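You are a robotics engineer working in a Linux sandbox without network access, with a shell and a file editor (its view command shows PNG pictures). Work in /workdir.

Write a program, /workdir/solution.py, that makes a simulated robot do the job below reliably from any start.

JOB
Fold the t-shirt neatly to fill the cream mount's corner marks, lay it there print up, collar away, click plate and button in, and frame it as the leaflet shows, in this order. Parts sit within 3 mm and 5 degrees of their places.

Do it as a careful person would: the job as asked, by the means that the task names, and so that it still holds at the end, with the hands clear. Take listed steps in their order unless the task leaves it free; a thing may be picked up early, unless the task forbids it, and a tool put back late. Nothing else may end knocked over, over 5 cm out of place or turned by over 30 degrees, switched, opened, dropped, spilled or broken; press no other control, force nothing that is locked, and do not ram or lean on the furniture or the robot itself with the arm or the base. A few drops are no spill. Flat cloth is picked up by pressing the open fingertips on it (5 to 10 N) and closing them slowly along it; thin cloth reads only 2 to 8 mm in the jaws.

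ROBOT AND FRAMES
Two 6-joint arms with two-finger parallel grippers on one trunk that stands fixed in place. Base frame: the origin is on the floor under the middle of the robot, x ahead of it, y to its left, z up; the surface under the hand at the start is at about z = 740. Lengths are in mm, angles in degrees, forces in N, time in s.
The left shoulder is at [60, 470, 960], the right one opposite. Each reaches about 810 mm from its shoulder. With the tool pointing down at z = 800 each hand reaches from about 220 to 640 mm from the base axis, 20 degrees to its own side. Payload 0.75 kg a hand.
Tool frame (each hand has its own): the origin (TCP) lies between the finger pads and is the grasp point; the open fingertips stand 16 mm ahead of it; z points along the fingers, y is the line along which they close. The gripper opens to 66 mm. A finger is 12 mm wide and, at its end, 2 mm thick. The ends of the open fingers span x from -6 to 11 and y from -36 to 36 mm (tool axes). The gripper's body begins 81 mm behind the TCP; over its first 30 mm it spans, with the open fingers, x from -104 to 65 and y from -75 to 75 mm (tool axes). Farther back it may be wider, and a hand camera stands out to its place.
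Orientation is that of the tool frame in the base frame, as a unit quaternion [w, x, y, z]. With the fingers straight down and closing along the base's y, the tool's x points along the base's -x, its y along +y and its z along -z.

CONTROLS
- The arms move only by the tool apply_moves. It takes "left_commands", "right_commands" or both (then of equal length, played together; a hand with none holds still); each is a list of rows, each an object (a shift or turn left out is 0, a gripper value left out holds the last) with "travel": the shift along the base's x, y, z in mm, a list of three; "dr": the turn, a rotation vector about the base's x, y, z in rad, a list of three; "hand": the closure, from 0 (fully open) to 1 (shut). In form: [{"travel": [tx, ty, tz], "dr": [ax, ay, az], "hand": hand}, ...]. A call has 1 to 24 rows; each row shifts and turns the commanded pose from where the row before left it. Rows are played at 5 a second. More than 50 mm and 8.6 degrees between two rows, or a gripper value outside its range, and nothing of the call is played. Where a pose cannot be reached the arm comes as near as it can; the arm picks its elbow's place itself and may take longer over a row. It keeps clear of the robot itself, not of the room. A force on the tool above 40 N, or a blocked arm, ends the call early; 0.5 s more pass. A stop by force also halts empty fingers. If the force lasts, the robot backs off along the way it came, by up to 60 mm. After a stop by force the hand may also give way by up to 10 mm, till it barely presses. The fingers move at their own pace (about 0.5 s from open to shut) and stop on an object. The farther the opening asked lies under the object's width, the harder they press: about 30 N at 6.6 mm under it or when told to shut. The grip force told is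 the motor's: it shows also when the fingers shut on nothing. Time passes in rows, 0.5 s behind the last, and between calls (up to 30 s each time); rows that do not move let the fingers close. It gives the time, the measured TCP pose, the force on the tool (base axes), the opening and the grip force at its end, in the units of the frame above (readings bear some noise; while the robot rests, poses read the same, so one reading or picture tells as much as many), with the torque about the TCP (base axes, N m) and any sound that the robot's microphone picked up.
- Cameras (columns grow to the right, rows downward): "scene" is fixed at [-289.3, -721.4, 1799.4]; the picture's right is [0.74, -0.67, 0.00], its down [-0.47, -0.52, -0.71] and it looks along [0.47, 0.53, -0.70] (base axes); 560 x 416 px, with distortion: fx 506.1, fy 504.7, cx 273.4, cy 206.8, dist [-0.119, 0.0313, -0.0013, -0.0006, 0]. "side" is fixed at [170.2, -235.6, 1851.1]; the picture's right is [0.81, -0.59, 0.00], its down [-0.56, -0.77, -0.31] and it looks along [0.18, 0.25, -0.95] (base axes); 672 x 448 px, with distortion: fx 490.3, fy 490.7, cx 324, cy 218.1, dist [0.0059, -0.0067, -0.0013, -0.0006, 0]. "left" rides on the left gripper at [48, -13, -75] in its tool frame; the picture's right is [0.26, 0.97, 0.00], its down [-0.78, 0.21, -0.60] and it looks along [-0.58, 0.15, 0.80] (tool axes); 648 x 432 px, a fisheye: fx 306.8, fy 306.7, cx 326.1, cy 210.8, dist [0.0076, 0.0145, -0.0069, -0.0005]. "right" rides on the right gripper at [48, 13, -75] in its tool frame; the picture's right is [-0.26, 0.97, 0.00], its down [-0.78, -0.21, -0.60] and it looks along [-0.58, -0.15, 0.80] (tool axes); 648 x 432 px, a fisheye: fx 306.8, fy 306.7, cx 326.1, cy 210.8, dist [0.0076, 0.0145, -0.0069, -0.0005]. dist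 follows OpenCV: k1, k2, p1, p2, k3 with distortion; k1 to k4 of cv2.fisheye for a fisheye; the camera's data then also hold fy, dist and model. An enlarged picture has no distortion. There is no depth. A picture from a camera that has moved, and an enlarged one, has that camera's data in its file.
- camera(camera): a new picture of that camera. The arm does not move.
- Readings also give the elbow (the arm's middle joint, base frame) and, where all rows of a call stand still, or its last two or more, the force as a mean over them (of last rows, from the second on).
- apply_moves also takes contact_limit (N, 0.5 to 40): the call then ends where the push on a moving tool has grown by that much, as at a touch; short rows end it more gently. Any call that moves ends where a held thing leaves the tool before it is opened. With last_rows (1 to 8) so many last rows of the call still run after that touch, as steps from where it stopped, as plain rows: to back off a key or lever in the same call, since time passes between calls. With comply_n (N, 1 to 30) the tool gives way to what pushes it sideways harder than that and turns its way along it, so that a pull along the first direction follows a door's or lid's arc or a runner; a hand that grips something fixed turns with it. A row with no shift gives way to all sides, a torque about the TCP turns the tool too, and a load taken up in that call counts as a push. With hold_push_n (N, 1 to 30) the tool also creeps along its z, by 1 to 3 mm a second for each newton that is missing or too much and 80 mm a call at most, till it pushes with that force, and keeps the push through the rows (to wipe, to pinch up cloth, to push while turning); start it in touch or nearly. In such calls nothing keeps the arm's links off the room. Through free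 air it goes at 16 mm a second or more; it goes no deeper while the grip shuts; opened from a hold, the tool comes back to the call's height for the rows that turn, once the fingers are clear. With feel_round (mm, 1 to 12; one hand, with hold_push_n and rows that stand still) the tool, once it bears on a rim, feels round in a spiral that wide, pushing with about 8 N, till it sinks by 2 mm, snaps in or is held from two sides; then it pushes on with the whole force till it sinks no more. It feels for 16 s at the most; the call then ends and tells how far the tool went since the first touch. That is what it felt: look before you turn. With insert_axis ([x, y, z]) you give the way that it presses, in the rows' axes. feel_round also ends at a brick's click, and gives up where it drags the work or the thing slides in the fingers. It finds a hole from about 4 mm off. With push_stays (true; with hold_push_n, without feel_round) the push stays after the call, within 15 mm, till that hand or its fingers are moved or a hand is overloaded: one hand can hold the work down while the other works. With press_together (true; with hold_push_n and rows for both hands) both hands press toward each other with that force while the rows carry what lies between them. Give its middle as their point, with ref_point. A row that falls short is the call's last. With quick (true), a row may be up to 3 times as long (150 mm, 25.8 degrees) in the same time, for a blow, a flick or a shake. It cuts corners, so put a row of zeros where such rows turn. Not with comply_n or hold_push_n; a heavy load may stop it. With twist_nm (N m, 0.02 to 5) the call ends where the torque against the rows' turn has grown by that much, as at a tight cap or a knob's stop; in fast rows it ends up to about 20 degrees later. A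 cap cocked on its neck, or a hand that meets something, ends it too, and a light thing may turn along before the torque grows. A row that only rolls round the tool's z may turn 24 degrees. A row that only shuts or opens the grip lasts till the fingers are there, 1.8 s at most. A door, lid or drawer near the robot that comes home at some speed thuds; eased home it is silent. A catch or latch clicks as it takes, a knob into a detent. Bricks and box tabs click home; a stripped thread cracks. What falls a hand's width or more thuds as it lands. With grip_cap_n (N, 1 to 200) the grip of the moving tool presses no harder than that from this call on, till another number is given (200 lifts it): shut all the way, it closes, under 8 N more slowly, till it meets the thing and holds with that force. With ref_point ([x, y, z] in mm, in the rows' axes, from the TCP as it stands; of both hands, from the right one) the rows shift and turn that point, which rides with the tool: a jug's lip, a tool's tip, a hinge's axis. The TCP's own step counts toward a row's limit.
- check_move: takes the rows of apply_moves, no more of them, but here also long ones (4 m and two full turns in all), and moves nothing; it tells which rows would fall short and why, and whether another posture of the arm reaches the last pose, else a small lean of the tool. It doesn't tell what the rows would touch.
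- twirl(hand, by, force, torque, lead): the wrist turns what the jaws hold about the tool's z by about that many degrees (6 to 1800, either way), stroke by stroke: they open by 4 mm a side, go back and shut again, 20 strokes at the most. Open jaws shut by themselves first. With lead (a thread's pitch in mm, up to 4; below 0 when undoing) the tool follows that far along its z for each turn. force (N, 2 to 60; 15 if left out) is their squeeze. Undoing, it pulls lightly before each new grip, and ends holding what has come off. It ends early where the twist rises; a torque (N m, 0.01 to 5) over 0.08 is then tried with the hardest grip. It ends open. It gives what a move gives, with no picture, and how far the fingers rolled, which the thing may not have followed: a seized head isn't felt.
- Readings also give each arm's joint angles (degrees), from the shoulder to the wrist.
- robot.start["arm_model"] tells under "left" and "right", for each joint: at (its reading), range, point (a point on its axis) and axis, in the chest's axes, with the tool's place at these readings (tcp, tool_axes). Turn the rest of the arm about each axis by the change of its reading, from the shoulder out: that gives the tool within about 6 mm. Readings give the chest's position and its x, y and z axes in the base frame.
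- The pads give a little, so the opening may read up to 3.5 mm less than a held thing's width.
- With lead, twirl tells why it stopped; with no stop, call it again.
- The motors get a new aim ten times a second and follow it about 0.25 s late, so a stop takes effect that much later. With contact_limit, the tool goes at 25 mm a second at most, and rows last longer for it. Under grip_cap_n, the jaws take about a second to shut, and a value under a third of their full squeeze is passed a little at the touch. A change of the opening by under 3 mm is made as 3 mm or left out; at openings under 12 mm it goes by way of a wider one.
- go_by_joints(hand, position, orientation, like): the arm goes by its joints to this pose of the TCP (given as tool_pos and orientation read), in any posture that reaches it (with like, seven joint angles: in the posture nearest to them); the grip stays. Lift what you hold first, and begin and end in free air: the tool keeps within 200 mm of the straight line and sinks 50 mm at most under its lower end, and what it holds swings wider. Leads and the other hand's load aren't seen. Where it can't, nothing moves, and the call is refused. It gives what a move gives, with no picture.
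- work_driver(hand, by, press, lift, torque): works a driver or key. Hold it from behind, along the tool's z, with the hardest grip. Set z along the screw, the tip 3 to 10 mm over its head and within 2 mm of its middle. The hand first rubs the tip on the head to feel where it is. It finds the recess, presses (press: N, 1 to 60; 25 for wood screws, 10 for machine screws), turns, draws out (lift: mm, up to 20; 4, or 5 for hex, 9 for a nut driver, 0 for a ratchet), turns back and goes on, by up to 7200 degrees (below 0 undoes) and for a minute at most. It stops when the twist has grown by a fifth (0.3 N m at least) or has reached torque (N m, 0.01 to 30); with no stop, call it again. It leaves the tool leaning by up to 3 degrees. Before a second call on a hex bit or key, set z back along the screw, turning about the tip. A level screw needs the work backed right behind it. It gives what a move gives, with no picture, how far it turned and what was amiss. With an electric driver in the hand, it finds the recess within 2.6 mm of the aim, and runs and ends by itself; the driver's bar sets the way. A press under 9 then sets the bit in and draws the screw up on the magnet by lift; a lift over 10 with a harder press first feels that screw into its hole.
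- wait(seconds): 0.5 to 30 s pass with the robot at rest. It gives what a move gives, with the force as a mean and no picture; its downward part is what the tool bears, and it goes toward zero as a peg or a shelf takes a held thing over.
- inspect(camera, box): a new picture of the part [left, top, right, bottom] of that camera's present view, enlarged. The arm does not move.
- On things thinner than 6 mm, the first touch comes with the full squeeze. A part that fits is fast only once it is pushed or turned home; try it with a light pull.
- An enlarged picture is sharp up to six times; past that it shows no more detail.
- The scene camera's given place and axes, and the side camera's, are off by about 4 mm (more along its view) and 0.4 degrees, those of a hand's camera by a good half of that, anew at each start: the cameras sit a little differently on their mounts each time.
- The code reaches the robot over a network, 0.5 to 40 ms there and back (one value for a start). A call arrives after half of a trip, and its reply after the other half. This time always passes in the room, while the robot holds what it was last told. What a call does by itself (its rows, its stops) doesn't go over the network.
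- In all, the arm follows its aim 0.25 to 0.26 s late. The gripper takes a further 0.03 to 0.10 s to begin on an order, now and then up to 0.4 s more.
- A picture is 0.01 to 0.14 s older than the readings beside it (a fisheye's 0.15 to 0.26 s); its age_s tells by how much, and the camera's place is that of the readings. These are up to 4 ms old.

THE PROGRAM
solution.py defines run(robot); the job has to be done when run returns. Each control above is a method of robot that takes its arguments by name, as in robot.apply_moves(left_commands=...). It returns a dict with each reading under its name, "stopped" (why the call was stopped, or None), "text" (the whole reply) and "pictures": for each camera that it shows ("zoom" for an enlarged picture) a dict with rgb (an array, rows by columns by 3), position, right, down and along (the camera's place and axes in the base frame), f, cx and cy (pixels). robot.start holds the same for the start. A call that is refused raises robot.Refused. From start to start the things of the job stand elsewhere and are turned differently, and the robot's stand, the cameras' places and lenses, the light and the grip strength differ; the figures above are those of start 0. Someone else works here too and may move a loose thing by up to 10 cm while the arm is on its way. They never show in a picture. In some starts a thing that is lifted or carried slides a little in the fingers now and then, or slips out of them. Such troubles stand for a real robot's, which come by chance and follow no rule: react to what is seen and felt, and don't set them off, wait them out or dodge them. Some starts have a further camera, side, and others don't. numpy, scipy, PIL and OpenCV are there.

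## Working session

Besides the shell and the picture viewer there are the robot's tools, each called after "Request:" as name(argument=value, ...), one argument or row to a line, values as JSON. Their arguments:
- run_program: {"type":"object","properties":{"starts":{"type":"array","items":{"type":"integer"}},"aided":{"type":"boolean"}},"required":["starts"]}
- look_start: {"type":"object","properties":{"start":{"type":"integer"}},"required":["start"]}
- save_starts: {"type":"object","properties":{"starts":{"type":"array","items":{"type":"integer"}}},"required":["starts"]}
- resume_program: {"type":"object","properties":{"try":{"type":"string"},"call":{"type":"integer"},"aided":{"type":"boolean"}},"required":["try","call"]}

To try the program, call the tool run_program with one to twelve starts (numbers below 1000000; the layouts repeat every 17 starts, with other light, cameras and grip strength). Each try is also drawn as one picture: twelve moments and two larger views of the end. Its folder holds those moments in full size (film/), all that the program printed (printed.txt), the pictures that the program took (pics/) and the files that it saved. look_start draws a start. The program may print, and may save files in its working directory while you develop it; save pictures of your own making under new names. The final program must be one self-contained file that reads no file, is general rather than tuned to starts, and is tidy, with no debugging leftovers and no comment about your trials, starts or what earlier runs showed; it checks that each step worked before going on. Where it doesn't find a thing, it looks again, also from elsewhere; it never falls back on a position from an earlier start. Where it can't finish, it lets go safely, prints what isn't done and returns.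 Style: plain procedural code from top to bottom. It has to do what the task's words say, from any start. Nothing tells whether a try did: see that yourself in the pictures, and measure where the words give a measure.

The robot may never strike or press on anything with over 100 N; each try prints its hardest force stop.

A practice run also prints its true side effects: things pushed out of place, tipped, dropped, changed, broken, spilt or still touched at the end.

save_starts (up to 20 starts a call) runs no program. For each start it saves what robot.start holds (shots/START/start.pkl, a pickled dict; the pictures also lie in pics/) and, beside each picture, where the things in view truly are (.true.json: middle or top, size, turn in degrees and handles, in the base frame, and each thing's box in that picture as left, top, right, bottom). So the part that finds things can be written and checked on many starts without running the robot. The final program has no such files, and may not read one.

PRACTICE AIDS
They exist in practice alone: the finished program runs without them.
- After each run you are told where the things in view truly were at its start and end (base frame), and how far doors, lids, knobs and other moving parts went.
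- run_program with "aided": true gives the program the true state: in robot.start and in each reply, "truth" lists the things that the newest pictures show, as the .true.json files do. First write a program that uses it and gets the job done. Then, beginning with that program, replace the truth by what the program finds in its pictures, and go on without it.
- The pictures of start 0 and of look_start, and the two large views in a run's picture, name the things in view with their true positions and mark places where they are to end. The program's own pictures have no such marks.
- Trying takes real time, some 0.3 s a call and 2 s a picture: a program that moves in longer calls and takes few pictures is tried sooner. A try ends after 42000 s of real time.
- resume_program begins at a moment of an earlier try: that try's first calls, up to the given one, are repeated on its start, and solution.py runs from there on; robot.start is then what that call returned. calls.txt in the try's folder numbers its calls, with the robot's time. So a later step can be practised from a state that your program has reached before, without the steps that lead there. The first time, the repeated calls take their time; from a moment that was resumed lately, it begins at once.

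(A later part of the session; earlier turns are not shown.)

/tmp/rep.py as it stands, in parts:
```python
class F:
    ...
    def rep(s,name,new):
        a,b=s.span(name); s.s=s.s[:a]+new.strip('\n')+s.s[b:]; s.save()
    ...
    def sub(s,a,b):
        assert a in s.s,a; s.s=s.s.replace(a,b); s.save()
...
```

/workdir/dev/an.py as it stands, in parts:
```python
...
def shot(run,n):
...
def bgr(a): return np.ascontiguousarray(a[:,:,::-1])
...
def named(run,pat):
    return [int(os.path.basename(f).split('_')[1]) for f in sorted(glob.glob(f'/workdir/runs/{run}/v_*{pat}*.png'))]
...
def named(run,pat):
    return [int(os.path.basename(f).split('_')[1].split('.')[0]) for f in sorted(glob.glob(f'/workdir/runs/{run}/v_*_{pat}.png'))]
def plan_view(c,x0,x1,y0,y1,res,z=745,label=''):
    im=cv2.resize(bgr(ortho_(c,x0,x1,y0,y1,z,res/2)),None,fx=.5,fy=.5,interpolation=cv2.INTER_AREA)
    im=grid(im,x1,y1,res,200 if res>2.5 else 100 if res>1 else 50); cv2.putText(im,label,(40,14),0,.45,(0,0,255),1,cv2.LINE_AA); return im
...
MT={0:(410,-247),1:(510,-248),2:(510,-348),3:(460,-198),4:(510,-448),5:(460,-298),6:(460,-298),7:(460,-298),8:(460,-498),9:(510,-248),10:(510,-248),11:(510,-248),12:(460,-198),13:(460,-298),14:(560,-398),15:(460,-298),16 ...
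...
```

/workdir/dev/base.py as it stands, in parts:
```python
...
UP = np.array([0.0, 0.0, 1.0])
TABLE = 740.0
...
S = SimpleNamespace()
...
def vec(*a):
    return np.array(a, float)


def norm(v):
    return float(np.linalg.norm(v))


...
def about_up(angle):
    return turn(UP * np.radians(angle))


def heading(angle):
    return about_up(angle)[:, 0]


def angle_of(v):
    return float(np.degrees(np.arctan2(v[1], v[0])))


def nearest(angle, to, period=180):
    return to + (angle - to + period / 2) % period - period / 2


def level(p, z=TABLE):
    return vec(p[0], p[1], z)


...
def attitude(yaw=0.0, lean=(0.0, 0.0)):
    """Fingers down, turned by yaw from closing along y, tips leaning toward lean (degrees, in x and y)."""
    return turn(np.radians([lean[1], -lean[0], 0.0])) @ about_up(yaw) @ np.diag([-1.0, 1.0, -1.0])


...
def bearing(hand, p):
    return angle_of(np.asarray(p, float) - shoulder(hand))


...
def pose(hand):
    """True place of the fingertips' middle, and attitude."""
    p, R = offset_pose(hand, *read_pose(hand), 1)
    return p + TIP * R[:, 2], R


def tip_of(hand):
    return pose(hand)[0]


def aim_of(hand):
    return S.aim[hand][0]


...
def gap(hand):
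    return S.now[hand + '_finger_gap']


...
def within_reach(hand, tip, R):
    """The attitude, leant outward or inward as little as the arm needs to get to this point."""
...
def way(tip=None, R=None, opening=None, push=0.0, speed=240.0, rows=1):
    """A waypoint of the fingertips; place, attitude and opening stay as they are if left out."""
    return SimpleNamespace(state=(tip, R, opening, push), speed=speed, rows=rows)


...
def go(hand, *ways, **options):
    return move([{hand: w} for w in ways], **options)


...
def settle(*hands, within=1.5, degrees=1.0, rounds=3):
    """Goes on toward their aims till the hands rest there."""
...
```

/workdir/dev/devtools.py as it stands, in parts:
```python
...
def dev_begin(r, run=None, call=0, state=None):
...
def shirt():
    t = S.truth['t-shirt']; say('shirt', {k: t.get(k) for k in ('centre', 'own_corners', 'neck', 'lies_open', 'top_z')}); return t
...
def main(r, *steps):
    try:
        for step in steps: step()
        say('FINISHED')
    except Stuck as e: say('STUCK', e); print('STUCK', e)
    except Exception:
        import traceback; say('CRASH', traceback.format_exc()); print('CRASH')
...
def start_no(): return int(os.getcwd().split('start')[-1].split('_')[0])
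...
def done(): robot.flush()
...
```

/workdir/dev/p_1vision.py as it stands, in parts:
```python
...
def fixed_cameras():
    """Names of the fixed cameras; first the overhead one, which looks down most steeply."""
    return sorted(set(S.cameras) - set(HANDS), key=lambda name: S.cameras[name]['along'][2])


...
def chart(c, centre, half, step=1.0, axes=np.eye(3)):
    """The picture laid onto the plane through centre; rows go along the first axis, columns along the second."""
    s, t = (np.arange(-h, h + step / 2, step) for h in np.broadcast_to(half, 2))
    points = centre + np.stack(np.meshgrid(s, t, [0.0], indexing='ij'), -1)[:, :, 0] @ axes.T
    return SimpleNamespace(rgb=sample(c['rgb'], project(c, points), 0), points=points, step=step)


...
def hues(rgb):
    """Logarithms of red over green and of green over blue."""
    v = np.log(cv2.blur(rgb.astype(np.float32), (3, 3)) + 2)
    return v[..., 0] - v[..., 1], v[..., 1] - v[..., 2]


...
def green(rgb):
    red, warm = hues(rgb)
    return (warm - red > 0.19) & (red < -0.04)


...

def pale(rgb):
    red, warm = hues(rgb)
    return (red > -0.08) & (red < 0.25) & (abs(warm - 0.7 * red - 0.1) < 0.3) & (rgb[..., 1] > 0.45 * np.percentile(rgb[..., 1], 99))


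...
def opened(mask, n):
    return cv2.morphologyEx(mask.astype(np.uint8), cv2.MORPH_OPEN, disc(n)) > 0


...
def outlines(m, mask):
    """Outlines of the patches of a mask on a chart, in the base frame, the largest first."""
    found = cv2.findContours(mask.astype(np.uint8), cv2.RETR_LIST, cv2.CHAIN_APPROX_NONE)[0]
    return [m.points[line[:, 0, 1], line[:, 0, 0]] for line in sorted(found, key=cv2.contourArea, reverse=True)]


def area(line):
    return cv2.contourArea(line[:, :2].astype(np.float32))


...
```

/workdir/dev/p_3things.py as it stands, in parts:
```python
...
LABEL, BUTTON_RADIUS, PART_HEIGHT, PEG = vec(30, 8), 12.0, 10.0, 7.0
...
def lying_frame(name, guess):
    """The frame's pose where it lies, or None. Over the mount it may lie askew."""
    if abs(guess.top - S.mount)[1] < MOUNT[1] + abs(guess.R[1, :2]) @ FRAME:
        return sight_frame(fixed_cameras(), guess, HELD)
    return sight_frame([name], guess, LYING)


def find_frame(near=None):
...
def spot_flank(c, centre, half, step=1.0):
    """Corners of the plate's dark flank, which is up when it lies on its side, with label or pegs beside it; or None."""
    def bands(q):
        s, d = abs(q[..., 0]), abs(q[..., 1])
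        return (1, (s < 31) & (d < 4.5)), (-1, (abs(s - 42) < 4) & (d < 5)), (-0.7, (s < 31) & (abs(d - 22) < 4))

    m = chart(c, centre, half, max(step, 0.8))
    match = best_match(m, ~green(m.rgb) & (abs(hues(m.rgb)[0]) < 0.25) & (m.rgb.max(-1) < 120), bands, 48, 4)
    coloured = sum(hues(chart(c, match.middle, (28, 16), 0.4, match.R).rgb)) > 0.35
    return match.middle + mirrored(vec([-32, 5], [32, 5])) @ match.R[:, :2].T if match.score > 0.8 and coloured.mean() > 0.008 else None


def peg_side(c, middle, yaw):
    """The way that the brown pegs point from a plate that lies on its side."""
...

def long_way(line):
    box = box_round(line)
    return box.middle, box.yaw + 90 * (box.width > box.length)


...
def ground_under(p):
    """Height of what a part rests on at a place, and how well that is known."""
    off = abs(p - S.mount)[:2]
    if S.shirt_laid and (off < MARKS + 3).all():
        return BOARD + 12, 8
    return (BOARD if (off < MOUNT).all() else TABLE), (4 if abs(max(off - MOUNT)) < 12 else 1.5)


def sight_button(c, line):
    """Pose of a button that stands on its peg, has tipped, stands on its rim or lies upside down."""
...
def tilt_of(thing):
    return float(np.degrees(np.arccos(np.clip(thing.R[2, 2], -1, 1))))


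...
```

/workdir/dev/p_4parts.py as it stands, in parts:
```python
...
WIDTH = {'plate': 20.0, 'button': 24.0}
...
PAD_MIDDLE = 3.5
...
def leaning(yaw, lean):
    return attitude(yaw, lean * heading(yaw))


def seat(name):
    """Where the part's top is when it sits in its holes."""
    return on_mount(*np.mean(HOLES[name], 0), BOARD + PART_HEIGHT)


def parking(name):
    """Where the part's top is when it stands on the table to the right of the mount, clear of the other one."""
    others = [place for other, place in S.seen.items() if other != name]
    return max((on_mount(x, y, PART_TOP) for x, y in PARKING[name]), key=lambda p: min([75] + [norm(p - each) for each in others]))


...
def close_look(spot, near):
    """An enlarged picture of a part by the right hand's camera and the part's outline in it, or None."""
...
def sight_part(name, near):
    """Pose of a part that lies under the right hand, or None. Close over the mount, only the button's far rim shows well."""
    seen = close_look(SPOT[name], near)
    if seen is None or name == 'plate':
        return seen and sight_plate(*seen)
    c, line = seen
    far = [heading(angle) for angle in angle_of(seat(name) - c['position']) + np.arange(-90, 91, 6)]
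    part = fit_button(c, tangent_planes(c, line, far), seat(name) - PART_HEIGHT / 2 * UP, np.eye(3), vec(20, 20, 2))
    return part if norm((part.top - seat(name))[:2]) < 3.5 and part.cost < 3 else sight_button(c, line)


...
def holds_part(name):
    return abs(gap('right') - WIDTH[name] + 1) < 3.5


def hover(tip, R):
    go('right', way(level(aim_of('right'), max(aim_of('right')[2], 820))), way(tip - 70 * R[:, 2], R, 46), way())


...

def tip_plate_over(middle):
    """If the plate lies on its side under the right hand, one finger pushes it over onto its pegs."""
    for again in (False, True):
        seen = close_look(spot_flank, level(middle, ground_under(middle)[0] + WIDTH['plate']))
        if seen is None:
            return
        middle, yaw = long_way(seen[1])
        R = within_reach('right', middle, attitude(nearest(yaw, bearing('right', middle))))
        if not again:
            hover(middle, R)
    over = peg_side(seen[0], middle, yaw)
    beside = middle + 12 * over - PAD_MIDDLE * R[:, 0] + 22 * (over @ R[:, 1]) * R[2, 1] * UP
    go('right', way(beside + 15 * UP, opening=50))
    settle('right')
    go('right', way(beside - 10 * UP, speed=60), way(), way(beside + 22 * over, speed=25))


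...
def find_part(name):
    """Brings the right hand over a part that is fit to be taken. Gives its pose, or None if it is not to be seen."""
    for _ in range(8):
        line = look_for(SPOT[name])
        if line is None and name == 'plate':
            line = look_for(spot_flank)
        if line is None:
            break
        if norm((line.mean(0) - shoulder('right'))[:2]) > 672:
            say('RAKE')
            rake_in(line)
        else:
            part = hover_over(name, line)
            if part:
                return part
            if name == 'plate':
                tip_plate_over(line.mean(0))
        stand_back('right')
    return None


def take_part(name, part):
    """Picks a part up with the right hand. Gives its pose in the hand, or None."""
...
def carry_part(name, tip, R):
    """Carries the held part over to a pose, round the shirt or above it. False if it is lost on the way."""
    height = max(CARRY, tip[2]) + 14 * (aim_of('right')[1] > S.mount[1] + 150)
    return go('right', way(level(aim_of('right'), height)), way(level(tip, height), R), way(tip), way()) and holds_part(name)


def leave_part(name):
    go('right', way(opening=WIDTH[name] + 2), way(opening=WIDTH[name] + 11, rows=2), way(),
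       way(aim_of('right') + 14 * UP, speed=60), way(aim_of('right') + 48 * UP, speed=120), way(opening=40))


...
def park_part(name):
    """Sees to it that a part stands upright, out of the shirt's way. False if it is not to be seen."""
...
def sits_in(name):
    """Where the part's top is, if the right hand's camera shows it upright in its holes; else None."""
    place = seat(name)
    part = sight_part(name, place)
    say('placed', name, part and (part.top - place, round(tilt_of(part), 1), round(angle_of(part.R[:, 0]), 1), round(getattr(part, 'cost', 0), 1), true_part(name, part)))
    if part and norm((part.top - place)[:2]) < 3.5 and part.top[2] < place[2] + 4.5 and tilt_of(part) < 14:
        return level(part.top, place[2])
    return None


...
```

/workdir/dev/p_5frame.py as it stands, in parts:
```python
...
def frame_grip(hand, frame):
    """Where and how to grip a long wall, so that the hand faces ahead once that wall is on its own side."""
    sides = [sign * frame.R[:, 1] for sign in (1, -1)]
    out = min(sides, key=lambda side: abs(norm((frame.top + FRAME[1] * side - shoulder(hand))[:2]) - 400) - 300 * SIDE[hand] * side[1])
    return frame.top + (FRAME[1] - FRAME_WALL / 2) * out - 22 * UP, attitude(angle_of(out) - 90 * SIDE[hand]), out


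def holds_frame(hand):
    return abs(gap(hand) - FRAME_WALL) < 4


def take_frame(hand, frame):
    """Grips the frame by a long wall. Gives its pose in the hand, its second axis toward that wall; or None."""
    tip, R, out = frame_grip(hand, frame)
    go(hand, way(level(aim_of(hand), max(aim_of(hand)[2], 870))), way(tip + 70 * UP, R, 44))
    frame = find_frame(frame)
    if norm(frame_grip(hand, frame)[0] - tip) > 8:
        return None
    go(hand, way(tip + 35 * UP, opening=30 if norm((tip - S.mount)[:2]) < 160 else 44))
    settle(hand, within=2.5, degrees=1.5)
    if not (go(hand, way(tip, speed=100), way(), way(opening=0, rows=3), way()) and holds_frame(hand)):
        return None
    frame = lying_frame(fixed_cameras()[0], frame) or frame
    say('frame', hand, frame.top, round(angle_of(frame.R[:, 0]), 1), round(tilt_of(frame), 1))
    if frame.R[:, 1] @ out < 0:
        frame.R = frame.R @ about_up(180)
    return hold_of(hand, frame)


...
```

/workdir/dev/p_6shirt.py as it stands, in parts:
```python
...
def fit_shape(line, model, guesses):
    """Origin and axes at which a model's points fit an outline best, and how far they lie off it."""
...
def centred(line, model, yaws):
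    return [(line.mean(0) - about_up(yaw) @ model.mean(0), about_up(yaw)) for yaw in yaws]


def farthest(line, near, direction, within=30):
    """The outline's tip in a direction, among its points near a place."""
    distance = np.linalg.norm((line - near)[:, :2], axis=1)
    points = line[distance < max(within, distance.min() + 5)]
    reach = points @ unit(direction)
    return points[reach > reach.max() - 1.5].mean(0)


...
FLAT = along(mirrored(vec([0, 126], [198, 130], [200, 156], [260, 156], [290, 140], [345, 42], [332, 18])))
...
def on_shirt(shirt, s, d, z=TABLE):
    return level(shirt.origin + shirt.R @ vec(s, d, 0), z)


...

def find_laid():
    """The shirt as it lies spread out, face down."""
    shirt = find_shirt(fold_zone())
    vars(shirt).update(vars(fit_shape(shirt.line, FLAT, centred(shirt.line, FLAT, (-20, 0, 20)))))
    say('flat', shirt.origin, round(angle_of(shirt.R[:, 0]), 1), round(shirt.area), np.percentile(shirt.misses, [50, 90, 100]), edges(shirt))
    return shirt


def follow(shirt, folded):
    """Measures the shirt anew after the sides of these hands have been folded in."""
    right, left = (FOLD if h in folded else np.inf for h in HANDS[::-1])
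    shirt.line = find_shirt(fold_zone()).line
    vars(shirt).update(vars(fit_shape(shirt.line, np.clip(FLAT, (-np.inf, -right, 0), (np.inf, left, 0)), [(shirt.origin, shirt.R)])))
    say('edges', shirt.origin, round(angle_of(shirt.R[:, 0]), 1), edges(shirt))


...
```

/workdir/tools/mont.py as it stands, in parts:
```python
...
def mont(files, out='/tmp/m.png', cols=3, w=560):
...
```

View /tmp/m.png

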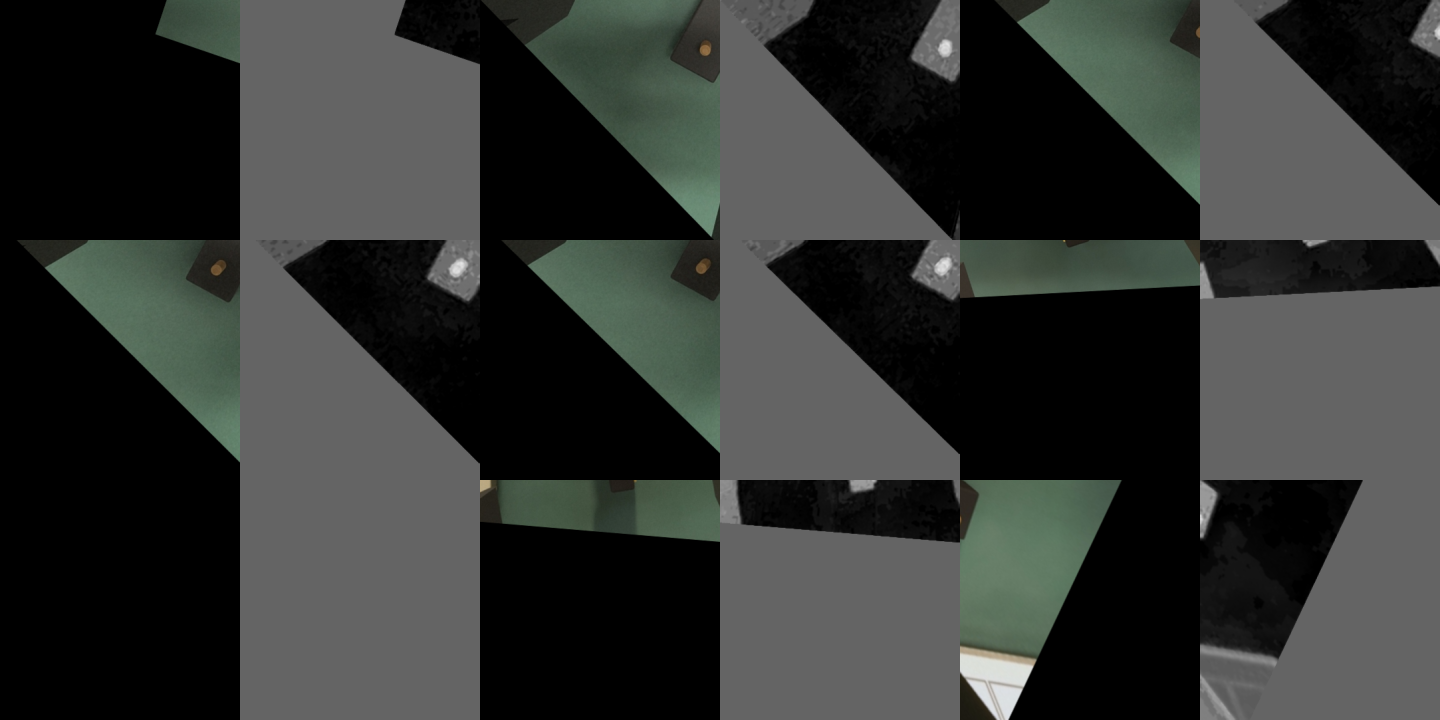

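```bash
cd /workdir; cat > /tmp/t.py <<'E'
exec(open('/workdir/dev/an.py').read())
ims=[]
for s in (0,8,14,3):
    d=pickle.load(open(f'shots/{s}/start.pkl','rb')); c=d['pictures']['scene']; M=MT[s]
    ims.append(plan_view(c,M[0]-350,M[0]+400,M[1]-700,M[1]+400,3,740,str(s)+str(M)))
mont(ims,cols=4,w=367)
E
python3 /tmp/t.py
python3 - <<'E'
exec(open('/workdir/tools/rep.py').read())
f=F('p_1vision.py')
f.sub('''def pale(rgb):''','''def dark(rgb):
    return ~green(rgb) & (abs(hues(rgb)[0]) < 0.25) & (rgb.max(-1) < 120)


def pale(rgb):''')
f=F('p_3things.py')
f.sub("~green(m.rgb) & (abs(hues(m.rgb)[0]) < 0.25) & (m.rgb.max(-1) < 120)","dark(m.rgb)")
f.sub('''"""Corners of the plate's dark flank, which is up when it lies on its side, with label or pegs beside it; or None."""''','''"""Corners of the dark band that the plate shows when it lies on its side or back, with label or pegs by it; or None."""''')
f.sub('''def long_way(line):''','''def sight_pegs_up(c, middle, yaw):
    """Pose of a plate that lies on its back, where its pegs show against its dark underside; or None."""
    m = chart(c, middle - 5 * UP, (36, 16), 0.3, about_up(yaw))
    pegs = [line.mean(0) for line in outlines(m, opened(hues(m.rgb)[0] > 0.22, 7)) if 8 < area(line) < 60]
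    pegs = [peg for peg in pegs if dark(chart(c, peg, 6, 0.3, about_up(yaw)).rgb).mean() > 0.6]
    if len(pegs) != 2 or abs(norm(pegs[0] - pegs[1]) - 40) > 5:
        return None
    return SimpleNamespace(top=np.mean(pegs, 0) - 15 * UP, R=attitude(angle_of(pegs[0] - pegs[1])))


def long_way(line):''')
f=F('p_4parts.py')
f.sub('''seat(name) - PART_HEIGHT / 2 * UP, np.eye(3), vec(20, 20, 2))
    return part if norm((part.top - seat(name))[:2]) < 3.5 and part.cost < 3 else sight_button(c, line)''','''seat(name) - PART_HEIGHT / 2 * UP, np.eye(3), vec(20, 20, 12))
    return part if at_seat(name, part) and part.cost < 2 else sight_button(c, line)''')
f.sub('''def parking(name):''','''def at_seat(name, part):
    off = part.top - seat(name)
    return norm(off[:2]) < 8 and -7 < off[2] < {'plate': 4.5, 'button': 2.5}[name] and tilt_of(part) < 14


def parking(name):''')
f.sub('''    if part and norm((part.top - place)[:2]) < 3.5 and part.top[2] < place[2] + 4.5 and tilt_of(part) < 14:
        return level(part.top, place[2])
    return None''','''    return level(part.top, place[2]) if part and at_seat(name, part) else None''')
f.rep('tip_plate_over','''def tip_plate_over(middle, over, R):
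    """One finger pushes the plate from its side over onto its pegs."""
    beside = middle + 12 * over - PAD_MIDDLE * R[:, 0] + 22 * (over @ R[:, 1]) * R[2, 1] * UP
    go('right', way(beside + 15 * UP, opening=50))
    settle('right')
    go('right', way(beside - 10 * UP, speed=60), way(), way(beside + 22 * over, speed=25))


def turn_plate_over(plate):
    """Takes the plate that lies on its back to its parking place, and there turns it end over end till it tips onto its pegs."""
    place = level(parking('plate'), TABLE + 2)
    yaw = bearing('right', place) + 70
    if take_part('plate', plate) and carry_part('plate', place + 15 * UP, attitude(yaw)):
        settle('right')
        go('right', way(place, speed=30), way())
        far_end = level(tip_of('right') - (PAD_MIDDLE + 32) * heading(yaw), TABLE + 5)
        grip, R = 57 * heading(yaw) - 2 * UP, leaning(yaw, -37)
        go('right', way(opening=40, rows=3), way(place + 25 * UP), way(far_end + grip + 22 * UP, R))
        settle('right')
        go('right', way(far_end + grip, speed=45), way(), way(opening=0), way(rows=4))
        if holds_part('plate'):
            go('right', *[way(far_end + 10 * UP + Q @ R.T @ grip, Q) for Q in (leaning(yaw, lean) for lean in np.linspace(-37, 72, 8))])
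            settle('right', degrees=1.5)
            go('right', way(aim_of('right') - 12 * UP, speed=30), way())
            say('turned', tip_of('right') - aim_of('right'), round(tilt_of(SimpleNamespace(R=-pose('right')[1]))), gap('right'))
    leave_part('plate')


def right_plate(middle):
    """If the plate lies on its side or back under the right hand, turns it onto its pegs."""
    for again in (False, True):
        seen = close_look(spot_flank, level(middle, ground_under(middle)[0] + WIDTH['plate']))
        if seen is None:
            return
        middle, yaw = long_way(seen[1])
        R = within_reach('right', middle, attitude(nearest(yaw, bearing('right', middle))))
        if not again:
            hover(middle, R)
    plate = sight_pegs_up(seen[0], middle, yaw)
    if plate:
        turn_plate_over(plate)
    else:
        tip_plate_over(middle, peg_side(seen[0], middle, yaw), R)
''')
f.sub("                tip_plate_over(line.mean(0))","                right_plate(line.mean(0))")
f=F('p_5frame.py')
f.sub('''way(tip + 70 * UP, R, 44))
    frame = find_frame(frame)
    if norm(frame_grip(hand, frame)[0] - tip) > 8:
        return None
    go(hand, way(tip + 35 * UP, opening=30 if norm((tip - S.mount)[:2]) < 160 else 44))
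    settle(hand, within=2.5, degrees=1.5)
    if not (go(hand, way(tip, speed=100), way(), way(opening=0, rows=3), way()) and holds_frame(hand)):
        return None
    frame = lying_frame(fixed_cameras()[0], frame) or frame''','''way(tip + 70 * UP, R, 44),
       way(tip + 35 * UP, opening=30 if norm((tip - S.mount)[:2]) < 160 else 44))
    settle(hand, within=2.5, degrees=1.5)
    if norm(frame_grip(hand, find_frame(frame))[0] - tip) > 8:
        return None
    if not (go(hand, way(tip, speed=60), way(), way(opening=0, rows=3), way()) and holds_frame(hand)):
        return None
    frame = find_frame(frame)''')
f=F('p_6shirt.py')
f.sub('''def find_laid():''','''def fit_laid(shirt, model, guesses):
    """Fits a model to the outline of the laid-out shirt, and runs its middle line through the collar.

    The line keeps a little to the left, since the right side, folded last, makes the thicker edge.
    """
    vars(shirt).update(vars(fit_shape(shirt.line, model, guesses)))
    collar = np.mean([farthest(shirt.line, on_shirt(shirt, 345, 40 * side), shirt.R[:, 0], 28) for side in (1, -1)], 0)
    shirt.R = about_up(angle_of(collar + 4 * shirt.R[:, 1] - shirt.origin))


def find_laid():''')
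f.sub("    vars(shirt).update(vars(fit_shape(shirt.line, FLAT, centred(shirt.line, FLAT, (-20, 0, 20)))))","    fit_laid(shirt, FLAT, centred(shirt.line, FLAT, (-20, 0, 20)))")
f.sub("    vars(shirt).update(vars(fit_shape(shirt.line, np.clip(FLAT, (-np.inf, -right, 0), (np.inf, left, 0)), [(shirt.origin, shirt.R)])))","    fit_laid(shirt, np.clip(FLAT, (-np.inf, -right, 0), (np.inf, left, 0)), [(shirt.origin, shirt.R)])")
E
cat tools/rep.py; cat > /tmp/t4.py <<'E'
exec(open('/workdir/dev/an.py').read())
def say(*a): pass
for run,n in [('058_start366',n) for n in named('058_start366','tipplateover')[:12]]+[(r,n) for r in ('054_start349','055_start341','056_start356','057_start341') for n in named(r,'tipplateover')[:4]]:
    c=shot(run,n); h,w=c['rgb'].shape[:2]; ray=c['along']+c['right']*(w/2-c['cx'])/c['f']+c['down']*(h/2-c['cy'])/c['f']; p=c['position']+ray*(760-c['position'][2])/ray[2]
    S.shirt_laid=False; line=spot_flank(c,p,42,0.25)
    if line is None: print(run,n,None); continue
    mid,yaw=long_way(line); pl=sight_pegs_up(c,mid,yaw); print(run,n,mid,round(yaw),pl and (pl.top,round(angle_of(pl.R[:,0])),round(tilt_of(pl))))
E
python3 /tmp/t4.py
```

```text
class F:
    def __init__(s,p): s.p='/workdir/dev/'+p; s.s=open(s.p).read()
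    def span(s,name):
        a=s.s.index('\ndef %s('%name)+1; b=s.s.find('\n\n\n',a); return a,(len(s.s)-1 if b<0 else b)
    def rep(s,name,new):
        a,b=s.span(name); s.s=s.s[:a]+new.strip('\n')+s.s[b:]; s.save()
    def cut(s,name):
        a,b=s.span(name); s.s=s.s[:a-3]+s.s[b:]; s.save()
    def sub(s,a,b):
        assert a in s.s,a; s.s=s.s.replace(a,b); s.save()
    def save(s): open(s.p,'w').write(s.s)
058_start366 59 [ 465.9 -437.   760. ] -30 None
058_start366 63 [ 470.  -428.3  760. ] -30 None
058_start366 74 [ 469.4 -427.6  760. ] -30 (array([ 470.2, -433.8,  740. ]), 151, 180)
058_start366 78 [ 470.6 -427.4  760. ] -30 (array([ 470.2, -433.3,  740. ]), 151, 180)
058_start366 88 [ 469.8 -427.9  760. ] -30 (array([ 470.2, -433.7,  740. ]), 151, 180)
058_start366 92 [ 470.6 -427.4  760. ] -30 (array([ 470.3, -433.3,  740. ]), 151, 180)
058_start366 103 [ 469.5 -427.7  760. ] -30 (array([ 470.3, -433.6,  740. ]), 151, 180)
058_start366 107 [ 469.8 -427.1  760. ] -30 (array([ 470.5, -433.6,  740. ]), 151, 180)
058_start366 117 [ 469.1 -427.7  760. ] -30 (array([ 470.1, -433.6,  740. ]), 151, 180)
058_start366 121 [ 470.1 -426.9  760. ] -30 (array([ 470.4, -433.4,  740. ]), 151, 180)
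058_start366 134 [ 469.7 -427.9  760. ] -30 (array([ 469.9, -433.5,  740. ]), 151, 180)
058_start366 138 [ 469.3 -426.9  760. ] -30 (array([ 470.4, -433.3,  740. ]), 151, 180)
054_start349 48 [379.5  10.9 760. ] 18 None
054_start349 68 [380.1  11.1 760. ] 18 None
055_start341 49 [ 668.3 -111.7  760. ] 42 None
055_start341 73 [ 685.6 -103.5  760. ] 62 None
055_start341 91 None
056_start356 50 [ 514.9 -104.   760. ] 14 None
057_start341 67 [ 630.5 -125.7  760. ] 58 (array([ 639. , -119.8,  740. ]), -108, 180)
057_start341 71 [ 631.2 -126.5  760. ] 54 (array([ 638.9, -120. ,  740. ]), -108, 180)
057_start341 96 [ 625.6 -126.   760. ] 62 (array([ 636. , -121.2,  740. ]), -110, 180)
057_start341 100 [ 630.2 -125.7  760. ] 54 (array([ 636.2, -121.1,  740. ]), -110, 180)
```

View /tmp/m.png

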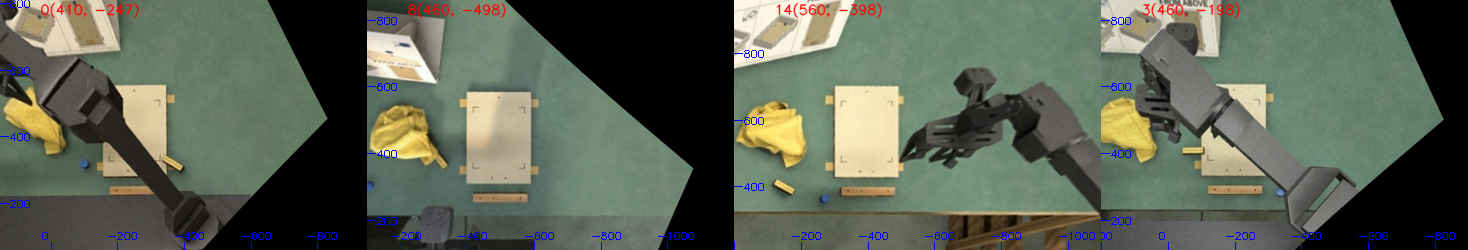

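```bash
cd /workdir; cat > /tmp/t5.py <<'E'
exec(open('/workdir/dev/an.py').read())
def say(*a): pass
ims=[]
for run,n in [('058_start366',n) for n in (59,63,74)]+[('057_start341',71),('054_start349',68),('055_start341',49),('056_start356',50)]:
    c=shot(run,n); h,w=c['rgb'].shape[:2]; ray=c['along']+c['right']*(w/2-c['cx'])/c['f']+c['down']*(h/2-c['cy'])/c['f']; p=c['position']+ray*(760-c['position'][2])/ray[2]
    S.shirt_laid=False; line=spot_flank(c,p,42,0.25); middle,yaw=long_way(line)
    m = chart(c, middle - 5 * UP, (36, 20), 0.3, about_up(yaw)); mask=opened(hues(m.rgb)[0] > 0.22, 7)
    print(run,n,[(round(area(l)),round(dark(chart(c, l.mean(0), 6, 0.3, about_up(yaw)).rgb).mean(),2)) for l in outlines(m,mask)])
    ims+=[np.vstack([bgr(m.rgb),np.dstack([mask*255,dark(m.rgb)*120,mask*255]).astype(np.uint8)])]
mont(ims,cols=7,w=ims[0].shape[1])
E
python3 /tmp/t5.py
```

```text
058_start366 59 [(15, np.float64(0.89)), (2, np.float64(0.91))]
058_start366 63 [(18, np.float64(0.9)), (8, np.float64(0.9))]
058_start366 74 [(16, np.float64(0.9)), (12, np.float64(0.9))]
057_start341 71 [(103, np.float64(0.26)), (46, np.float64(0.7)), (38, np.float64(0.75))]
054_start349 68 [(20, np.float64(0.33)), (19, np.float64(0.32))]
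055_start341 49 []
056_start356 50 [(19, np.float64(0.33)), (17, np.float64(0.31))]
```

View /tmp/m.png

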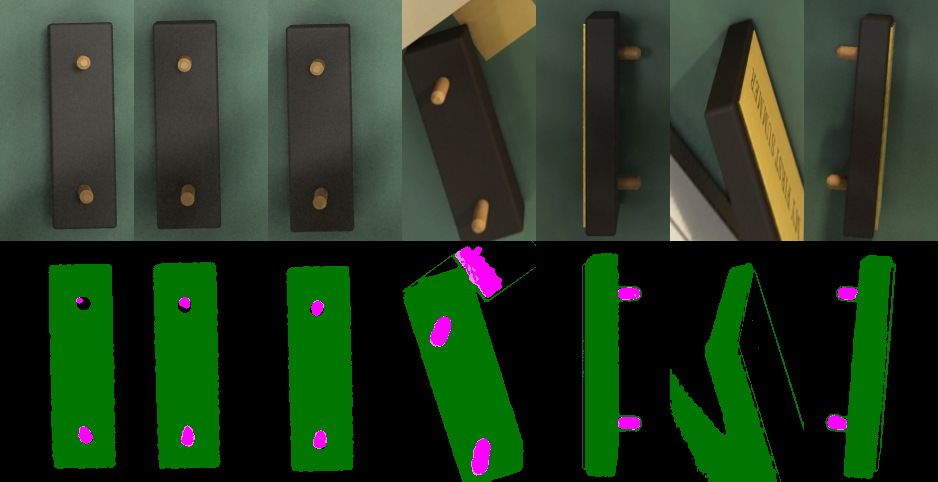

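```bash
cd /workdir; python3 - <<'E'
exec(open('/workdir/tools/rep.py').read())
f=F('p_3things.py')
f.sub('''(36, 16), 0.3, about_up(yaw))
    pegs = [line.mean(0) for line in outlines(m, opened(hues(m.rgb)[0] > 0.22, 7)) if 8 < area(line) < 60]''','''(40, 24), 0.3, about_up(yaw))
    pegs = [line.mean(0) for line in outlines(m, opened((hues(m.rgb)[0] > 0.22) | ~dark(m.rgb) & ~green(m.rgb), 7)) if 6 < area(line) < 60]''')
E
python3 /tmp/t4.py | cut -c1-100 | sed -n '1,4p;13,22p'; tools/b <<'E'
def run(r):
    dev_begin(r,'058_start366',67); main(r,lambda: say(park_part('plate'))); done()
E
```

```text
058_start366 59 [ 465.9 -437.   760. ] -30 (array([ 470.6, -433.7,  740. ]), 151, 180)
058_start366 63 [ 470.  -428.3  760. ] -30 (array([ 470.2, -433.6,  740. ]), 151, 180)
058_start366 74 [ 469.4 -427.6  760. ] -30 (array([ 470.3, -433.8,  740. ]), 151, 180)
058_start366 78 [ 470.6 -427.4  760. ] -30 (array([ 470.4, -433.4,  740. ]), 151, 180)
054_start349 48 [379.5  10.9 760. ] 18 None
054_start349 68 [380.1  11.1 760. ] 18 None
055_start341 49 [ 668.3 -111.7  760. ] 42 None
055_start341 73 [ 685.6 -103.5  760. ] 62 None
055_start341 91 None
056_start356 50 [ 514.9 -104.   760. ] 14 None
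057_start341 67 [ 630.5 -125.7  760. ] 58 (array([ 639. , -119.9,  740. ]), -108, 180)
057_start341 71 [ 631.2 -126.5  760. ] 54 (array([ 639. , -119.9,  740. ]), -108, 180)
057_start341 96 [ 625.6 -126.   760. ] 62 (array([ 636. , -121.2,  740. ]), -110, 180)
057_start341 100 [ 630.2 -125.7  760. ] 54 (array([ 636.2, -121.1,  740. ]), -110, 180)
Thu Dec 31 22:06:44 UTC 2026
```

Request:
resume_program(
  try="058_start366",
  call=67,
  aided=true,
)

```text
start 366: the program ran to its end; ended at 132 s after 38 calls; force stops 0; side effects: none; picture: runs/059_start366/film.png
truly, at the start (base frame, mm): yellow baby t-shirt middle [558.0, 34.0, 763.0], its own corners (two of the hem, then the upper outer ends) [[622.0, -3.0, 775.0], [474.0, -34.0, 742.0], [525.0, 126.0, 741.0], [638.0, 18.0, 767.0]], the middle of its top edge [632.0, 3.0, 742.0], 25% lying open; open box frame middle [482.0, 337.0, 764.0], turned 70.0 degrees; keepsake plate middle [387.0, -53.0, 748.0], turned -170.0 degrees; keepsake button middle [286.0, -380.0, 748.0], turned -54.0 degrees; peg holder middle [333.0, -253.0, 744.0], turned -90.0 degrees
truly, at the end (base frame, mm): yellow baby t-shirt middle [558.0, 34.0, 763.0], its own corners (two of the hem, then the upper outer ends) [[622.0, -3.0, 775.0], [474.0, -34.0, 742.0], [525.0, 126.0, 741.0], [638.0, 18.0, 767.0]], the middle of its top edge [632.0, 3.0, 742.0], 25% lying open; open box frame middle [482.0, 337.0, 764.0], turned 70.0 degrees; keepsake plate middle [428.0, -575.0, 747.0], turned 55.0 degrees; keepsake button middle [286.0, -380.0, 748.0], turned -54.0 degrees
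```

```bash
cd /workdir; W=190 tools/l 59 366 'wait|camera|inspect' | grep -v "camera\|inspect\|wait"; ls runs/059_start366/film
```

```text
== 059_start366
#69 {right: 11} real 6.7/8 t=84.9 | r [472, -433, 818] e[0.8, 1.0, -0.4] F[-8, -1, 2] g47.5
#75 {right: 3} real 3.7/21 t=88.5 | r [468, -428, 828] e[-0.6, -0.8, -2.3] F[2, 0, -5] g47.5
#79 {right: 2} real 2.3/29 t=91.0 | r [474, -436, 792] e[1.1, -1.1, 2.5] F[2, 2, 4] g33.5
#80 {right: 5} real 3.4/32 t=92.6 | r [474, -435, 760] e[0.7, -0.0, -0.4] F[-2, 0, 4] g33.5
#81 {right: 4} real 2.8/35 t=93.9 | r [473, -436, 741] e[-1.4, -0.5, -1.0] F[-1, 1, 4] g33.5
down [ 0.4 -0.8 1. ] 740.5 [0. 0.]
#82 {right: 5} real 3.7/39 t=95.4 | r [473, -436, 740] e[-1.2, -1.0, -1.1] F[-2, 0, 0] g18.8
#83 {right: 5} real 3.8/43 t=97.0 | r [473, -434, 787] e[-1.1, 0.8, -0.0] F[0, 0, -6] g18.8
#86 {right: 15} real 11.5/58 t=101.6 | r [471, -500, 758] e[0.5, -1.2, 1.2] F[2, 1, 3] g18.8
#87 {right: 1} real 1.8/59 t=102.4 | r [469, -500, 756] e[-2.0, -1.1, -1.1] F[-3, 0, 3] g18.8
#88 {right: 1} real 1.8/61 t=103.1 | r [470, -498, 755] e[-1.2, 1.0, -2.3] F[0, -1, -2] g18.8
#89 {right: 1} real 2.4/63 t=103.8 | r [471, -500, 756] e[-0.3, -0.6, -1.1] F[3, 0, -6] g18.8
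#90 {right: 4} real 3.3/67 t=105.1 | r [472, -498, 744] e[1.2, 0.8, 2.4] F[-4, 0, 3] g18.8
#91 {right: 9} real 4.8/71 t=107.8 | r [483, -476, 765] e[2.0, 2.8, 0.5] F[-10, -2, 2] g39.8
#92 {right: 1} real 1.1/73 t=108.6 | r [482, -479, 765] e[0.6, -0.2, 0.0] F[-10, -2, 3] g39.8
#93 {right: 9} real 5.7/78 t=111.5 | r [482, -482, 742] e[0.6, -3.3, -0.9] F[-9, -2, 5] g19.0
#94 {right: 15} real 12.5/91 t=115.1 | r [448, -546, 810] e[-2.9, -0.4, 0.2] F[-5, 5, 4] g19.0
#95 {right: 1} real 3.6/94 t=115.9 | r [452, -544, 809] e[0.9, 1.4, -1.0] F[-6, 4, 4] g19.0
#96 {right: 1} real 1.8/96 t=116.6 | r [451, -546, 809] e[0.4, 0.2, -0.8] F[-1, 1, -2] g19.0
#97 {right: 3} real 3.2/99 t=117.7 | r [452, -547, 799] e[0.5, -1.2, 1.7] F[-5, 6, 6] g19.0
turned [ 0.5 -1.2 1.7] 72 19.0
#98 {right: 9} real 5.7/105 t=120.5 | r [450, -545, 844] e[-1.0, 0.3, -1.7] F[6, -4, -7] g39.5
#99 {right: 17} real 7.3/112 t=124.4 | r [171, -639, 1043] e[1.2, 1.1, 2.5] F[-2, 4, -6] g39.5
#101 {right: 14} real 5.8/119 t=127.8 | r [426, -566, 818] e[0.4, -1.0, -0.4] F[-8, 1, 2] g45.5
words 0.35
part plate [ -86. -322.7 4.4] 38 55 TRUE tilt 38 err [ 0.3 1.3 -0.3]
#105 {right: 13} real 6.3/130 t=132.1 | r [170, -641, 1041] e[0.4, -1.3, 1.3] F[1, -1, -4] g45.5
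True
FINISHED
00_0s.png
01_16s.png
02_29s.png
03_39s.png
04_51s.png
05_64s.png
06_75s.png
07_87s.png
08_98s.png
09_112s.png
10_124s.png
11_132s.png
```

View /workdir/runs/059_start366/film.png

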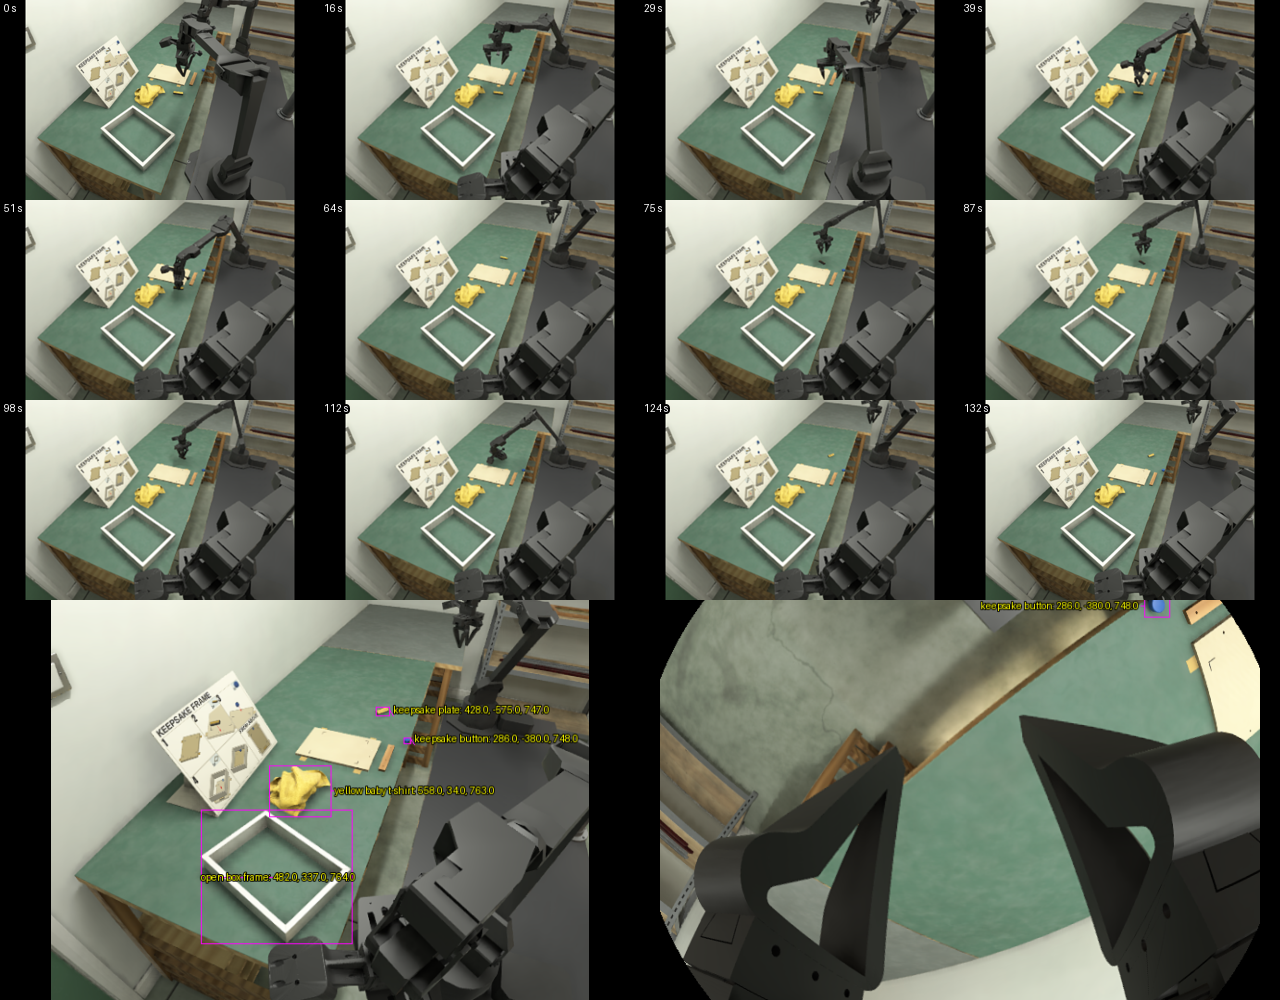

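```bash
cd /workdir; python3 - <<'E'
import glob,json,os,collections
C=collections.defaultdict(list)
seen=set()
for d in sorted(glob.glob('runs/0*_start*'))+sorted(glob.glob('shots/*')):
    s=int(d.split('start')[1]) if 'start' in d else int(d.split('/')[1])
    if s in seen: continue
    k=[]
    for n in ('scene','side'):
        f=glob.glob(d+'/pics/000_%s.json'%n)
        if f: c=json.load(open(f[0])); k.append((n,round(-c['along'][2],1)))
    if k: seen.add(s); C[tuple(k)].append(s)
for k,v in C.items(): print(k,len(v),sorted({s%17 for s in v}))
E
```

```text
(('scene', 0.7), ('side', 1.0)) 34 [0, 1, 2, 3, 5, 8, 9, 11, 12, 14, 15]
(('scene', 0.8), ('side', 0.9)) 17 [0, 2, 4, 5, 6, 7, 11, 12, 13, 14, 15]
(('scene', 0.9), ('side', 0.9)) 2 [0, 1]
(('scene', 0.6), ('side', 0.9)) 12 [0, 1, 2, 4, 5, 6, 8, 12, 14]
(('scene', 0.8), ('side', 1.0)) 27 [0, 1, 2, 3, 4, 7, 8, 9, 10, 11, 12, 13, 14, 15, 16]
(('scene', 0.9), ('side', 1.0)) 7 [1, 3, 7, 8, 13]
(('scene', 0.6), ('side', 1.0)) 30 [0, 1, 2, 3, 5, 6, 7, 8, 9, 10, 11, 12, 13, 14, 15, 16]
(('scene', 0.7), ('side', 0.9)) 20 [0, 2, 3, 4, 5, 8, 9, 10, 12, 13, 14, 15, 16]
(('scene', 0.5), ('side', 1.0)) 3 [6, 15]
(('scene', 0.7), ('side', 0.7)) 2 [4, 12]
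(('scene', 0.8), ('side', 0.6)) 1 [6]
(('scene', 0.7), ('side', 0.4)) 1 [8]
(('scene', 0.8), ('side', 0.7)) 2 [5, 12]
(('scene', 0.8), ('side', 0.2)) 1 [6]
```

```bash
cd /workdir; cat > dev/full_noside.txt <<'E'
job = run
def run(r):
    global begin
    if start_no() % 3 == 0: r.start['pictures'].pop('side', None)
    dev_begin(r); begin=lambda g: None
    main(r,lambda: job(robot)); done()
E
tools/b < dev/full_noside.txt
```

```text
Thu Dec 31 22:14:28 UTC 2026
```

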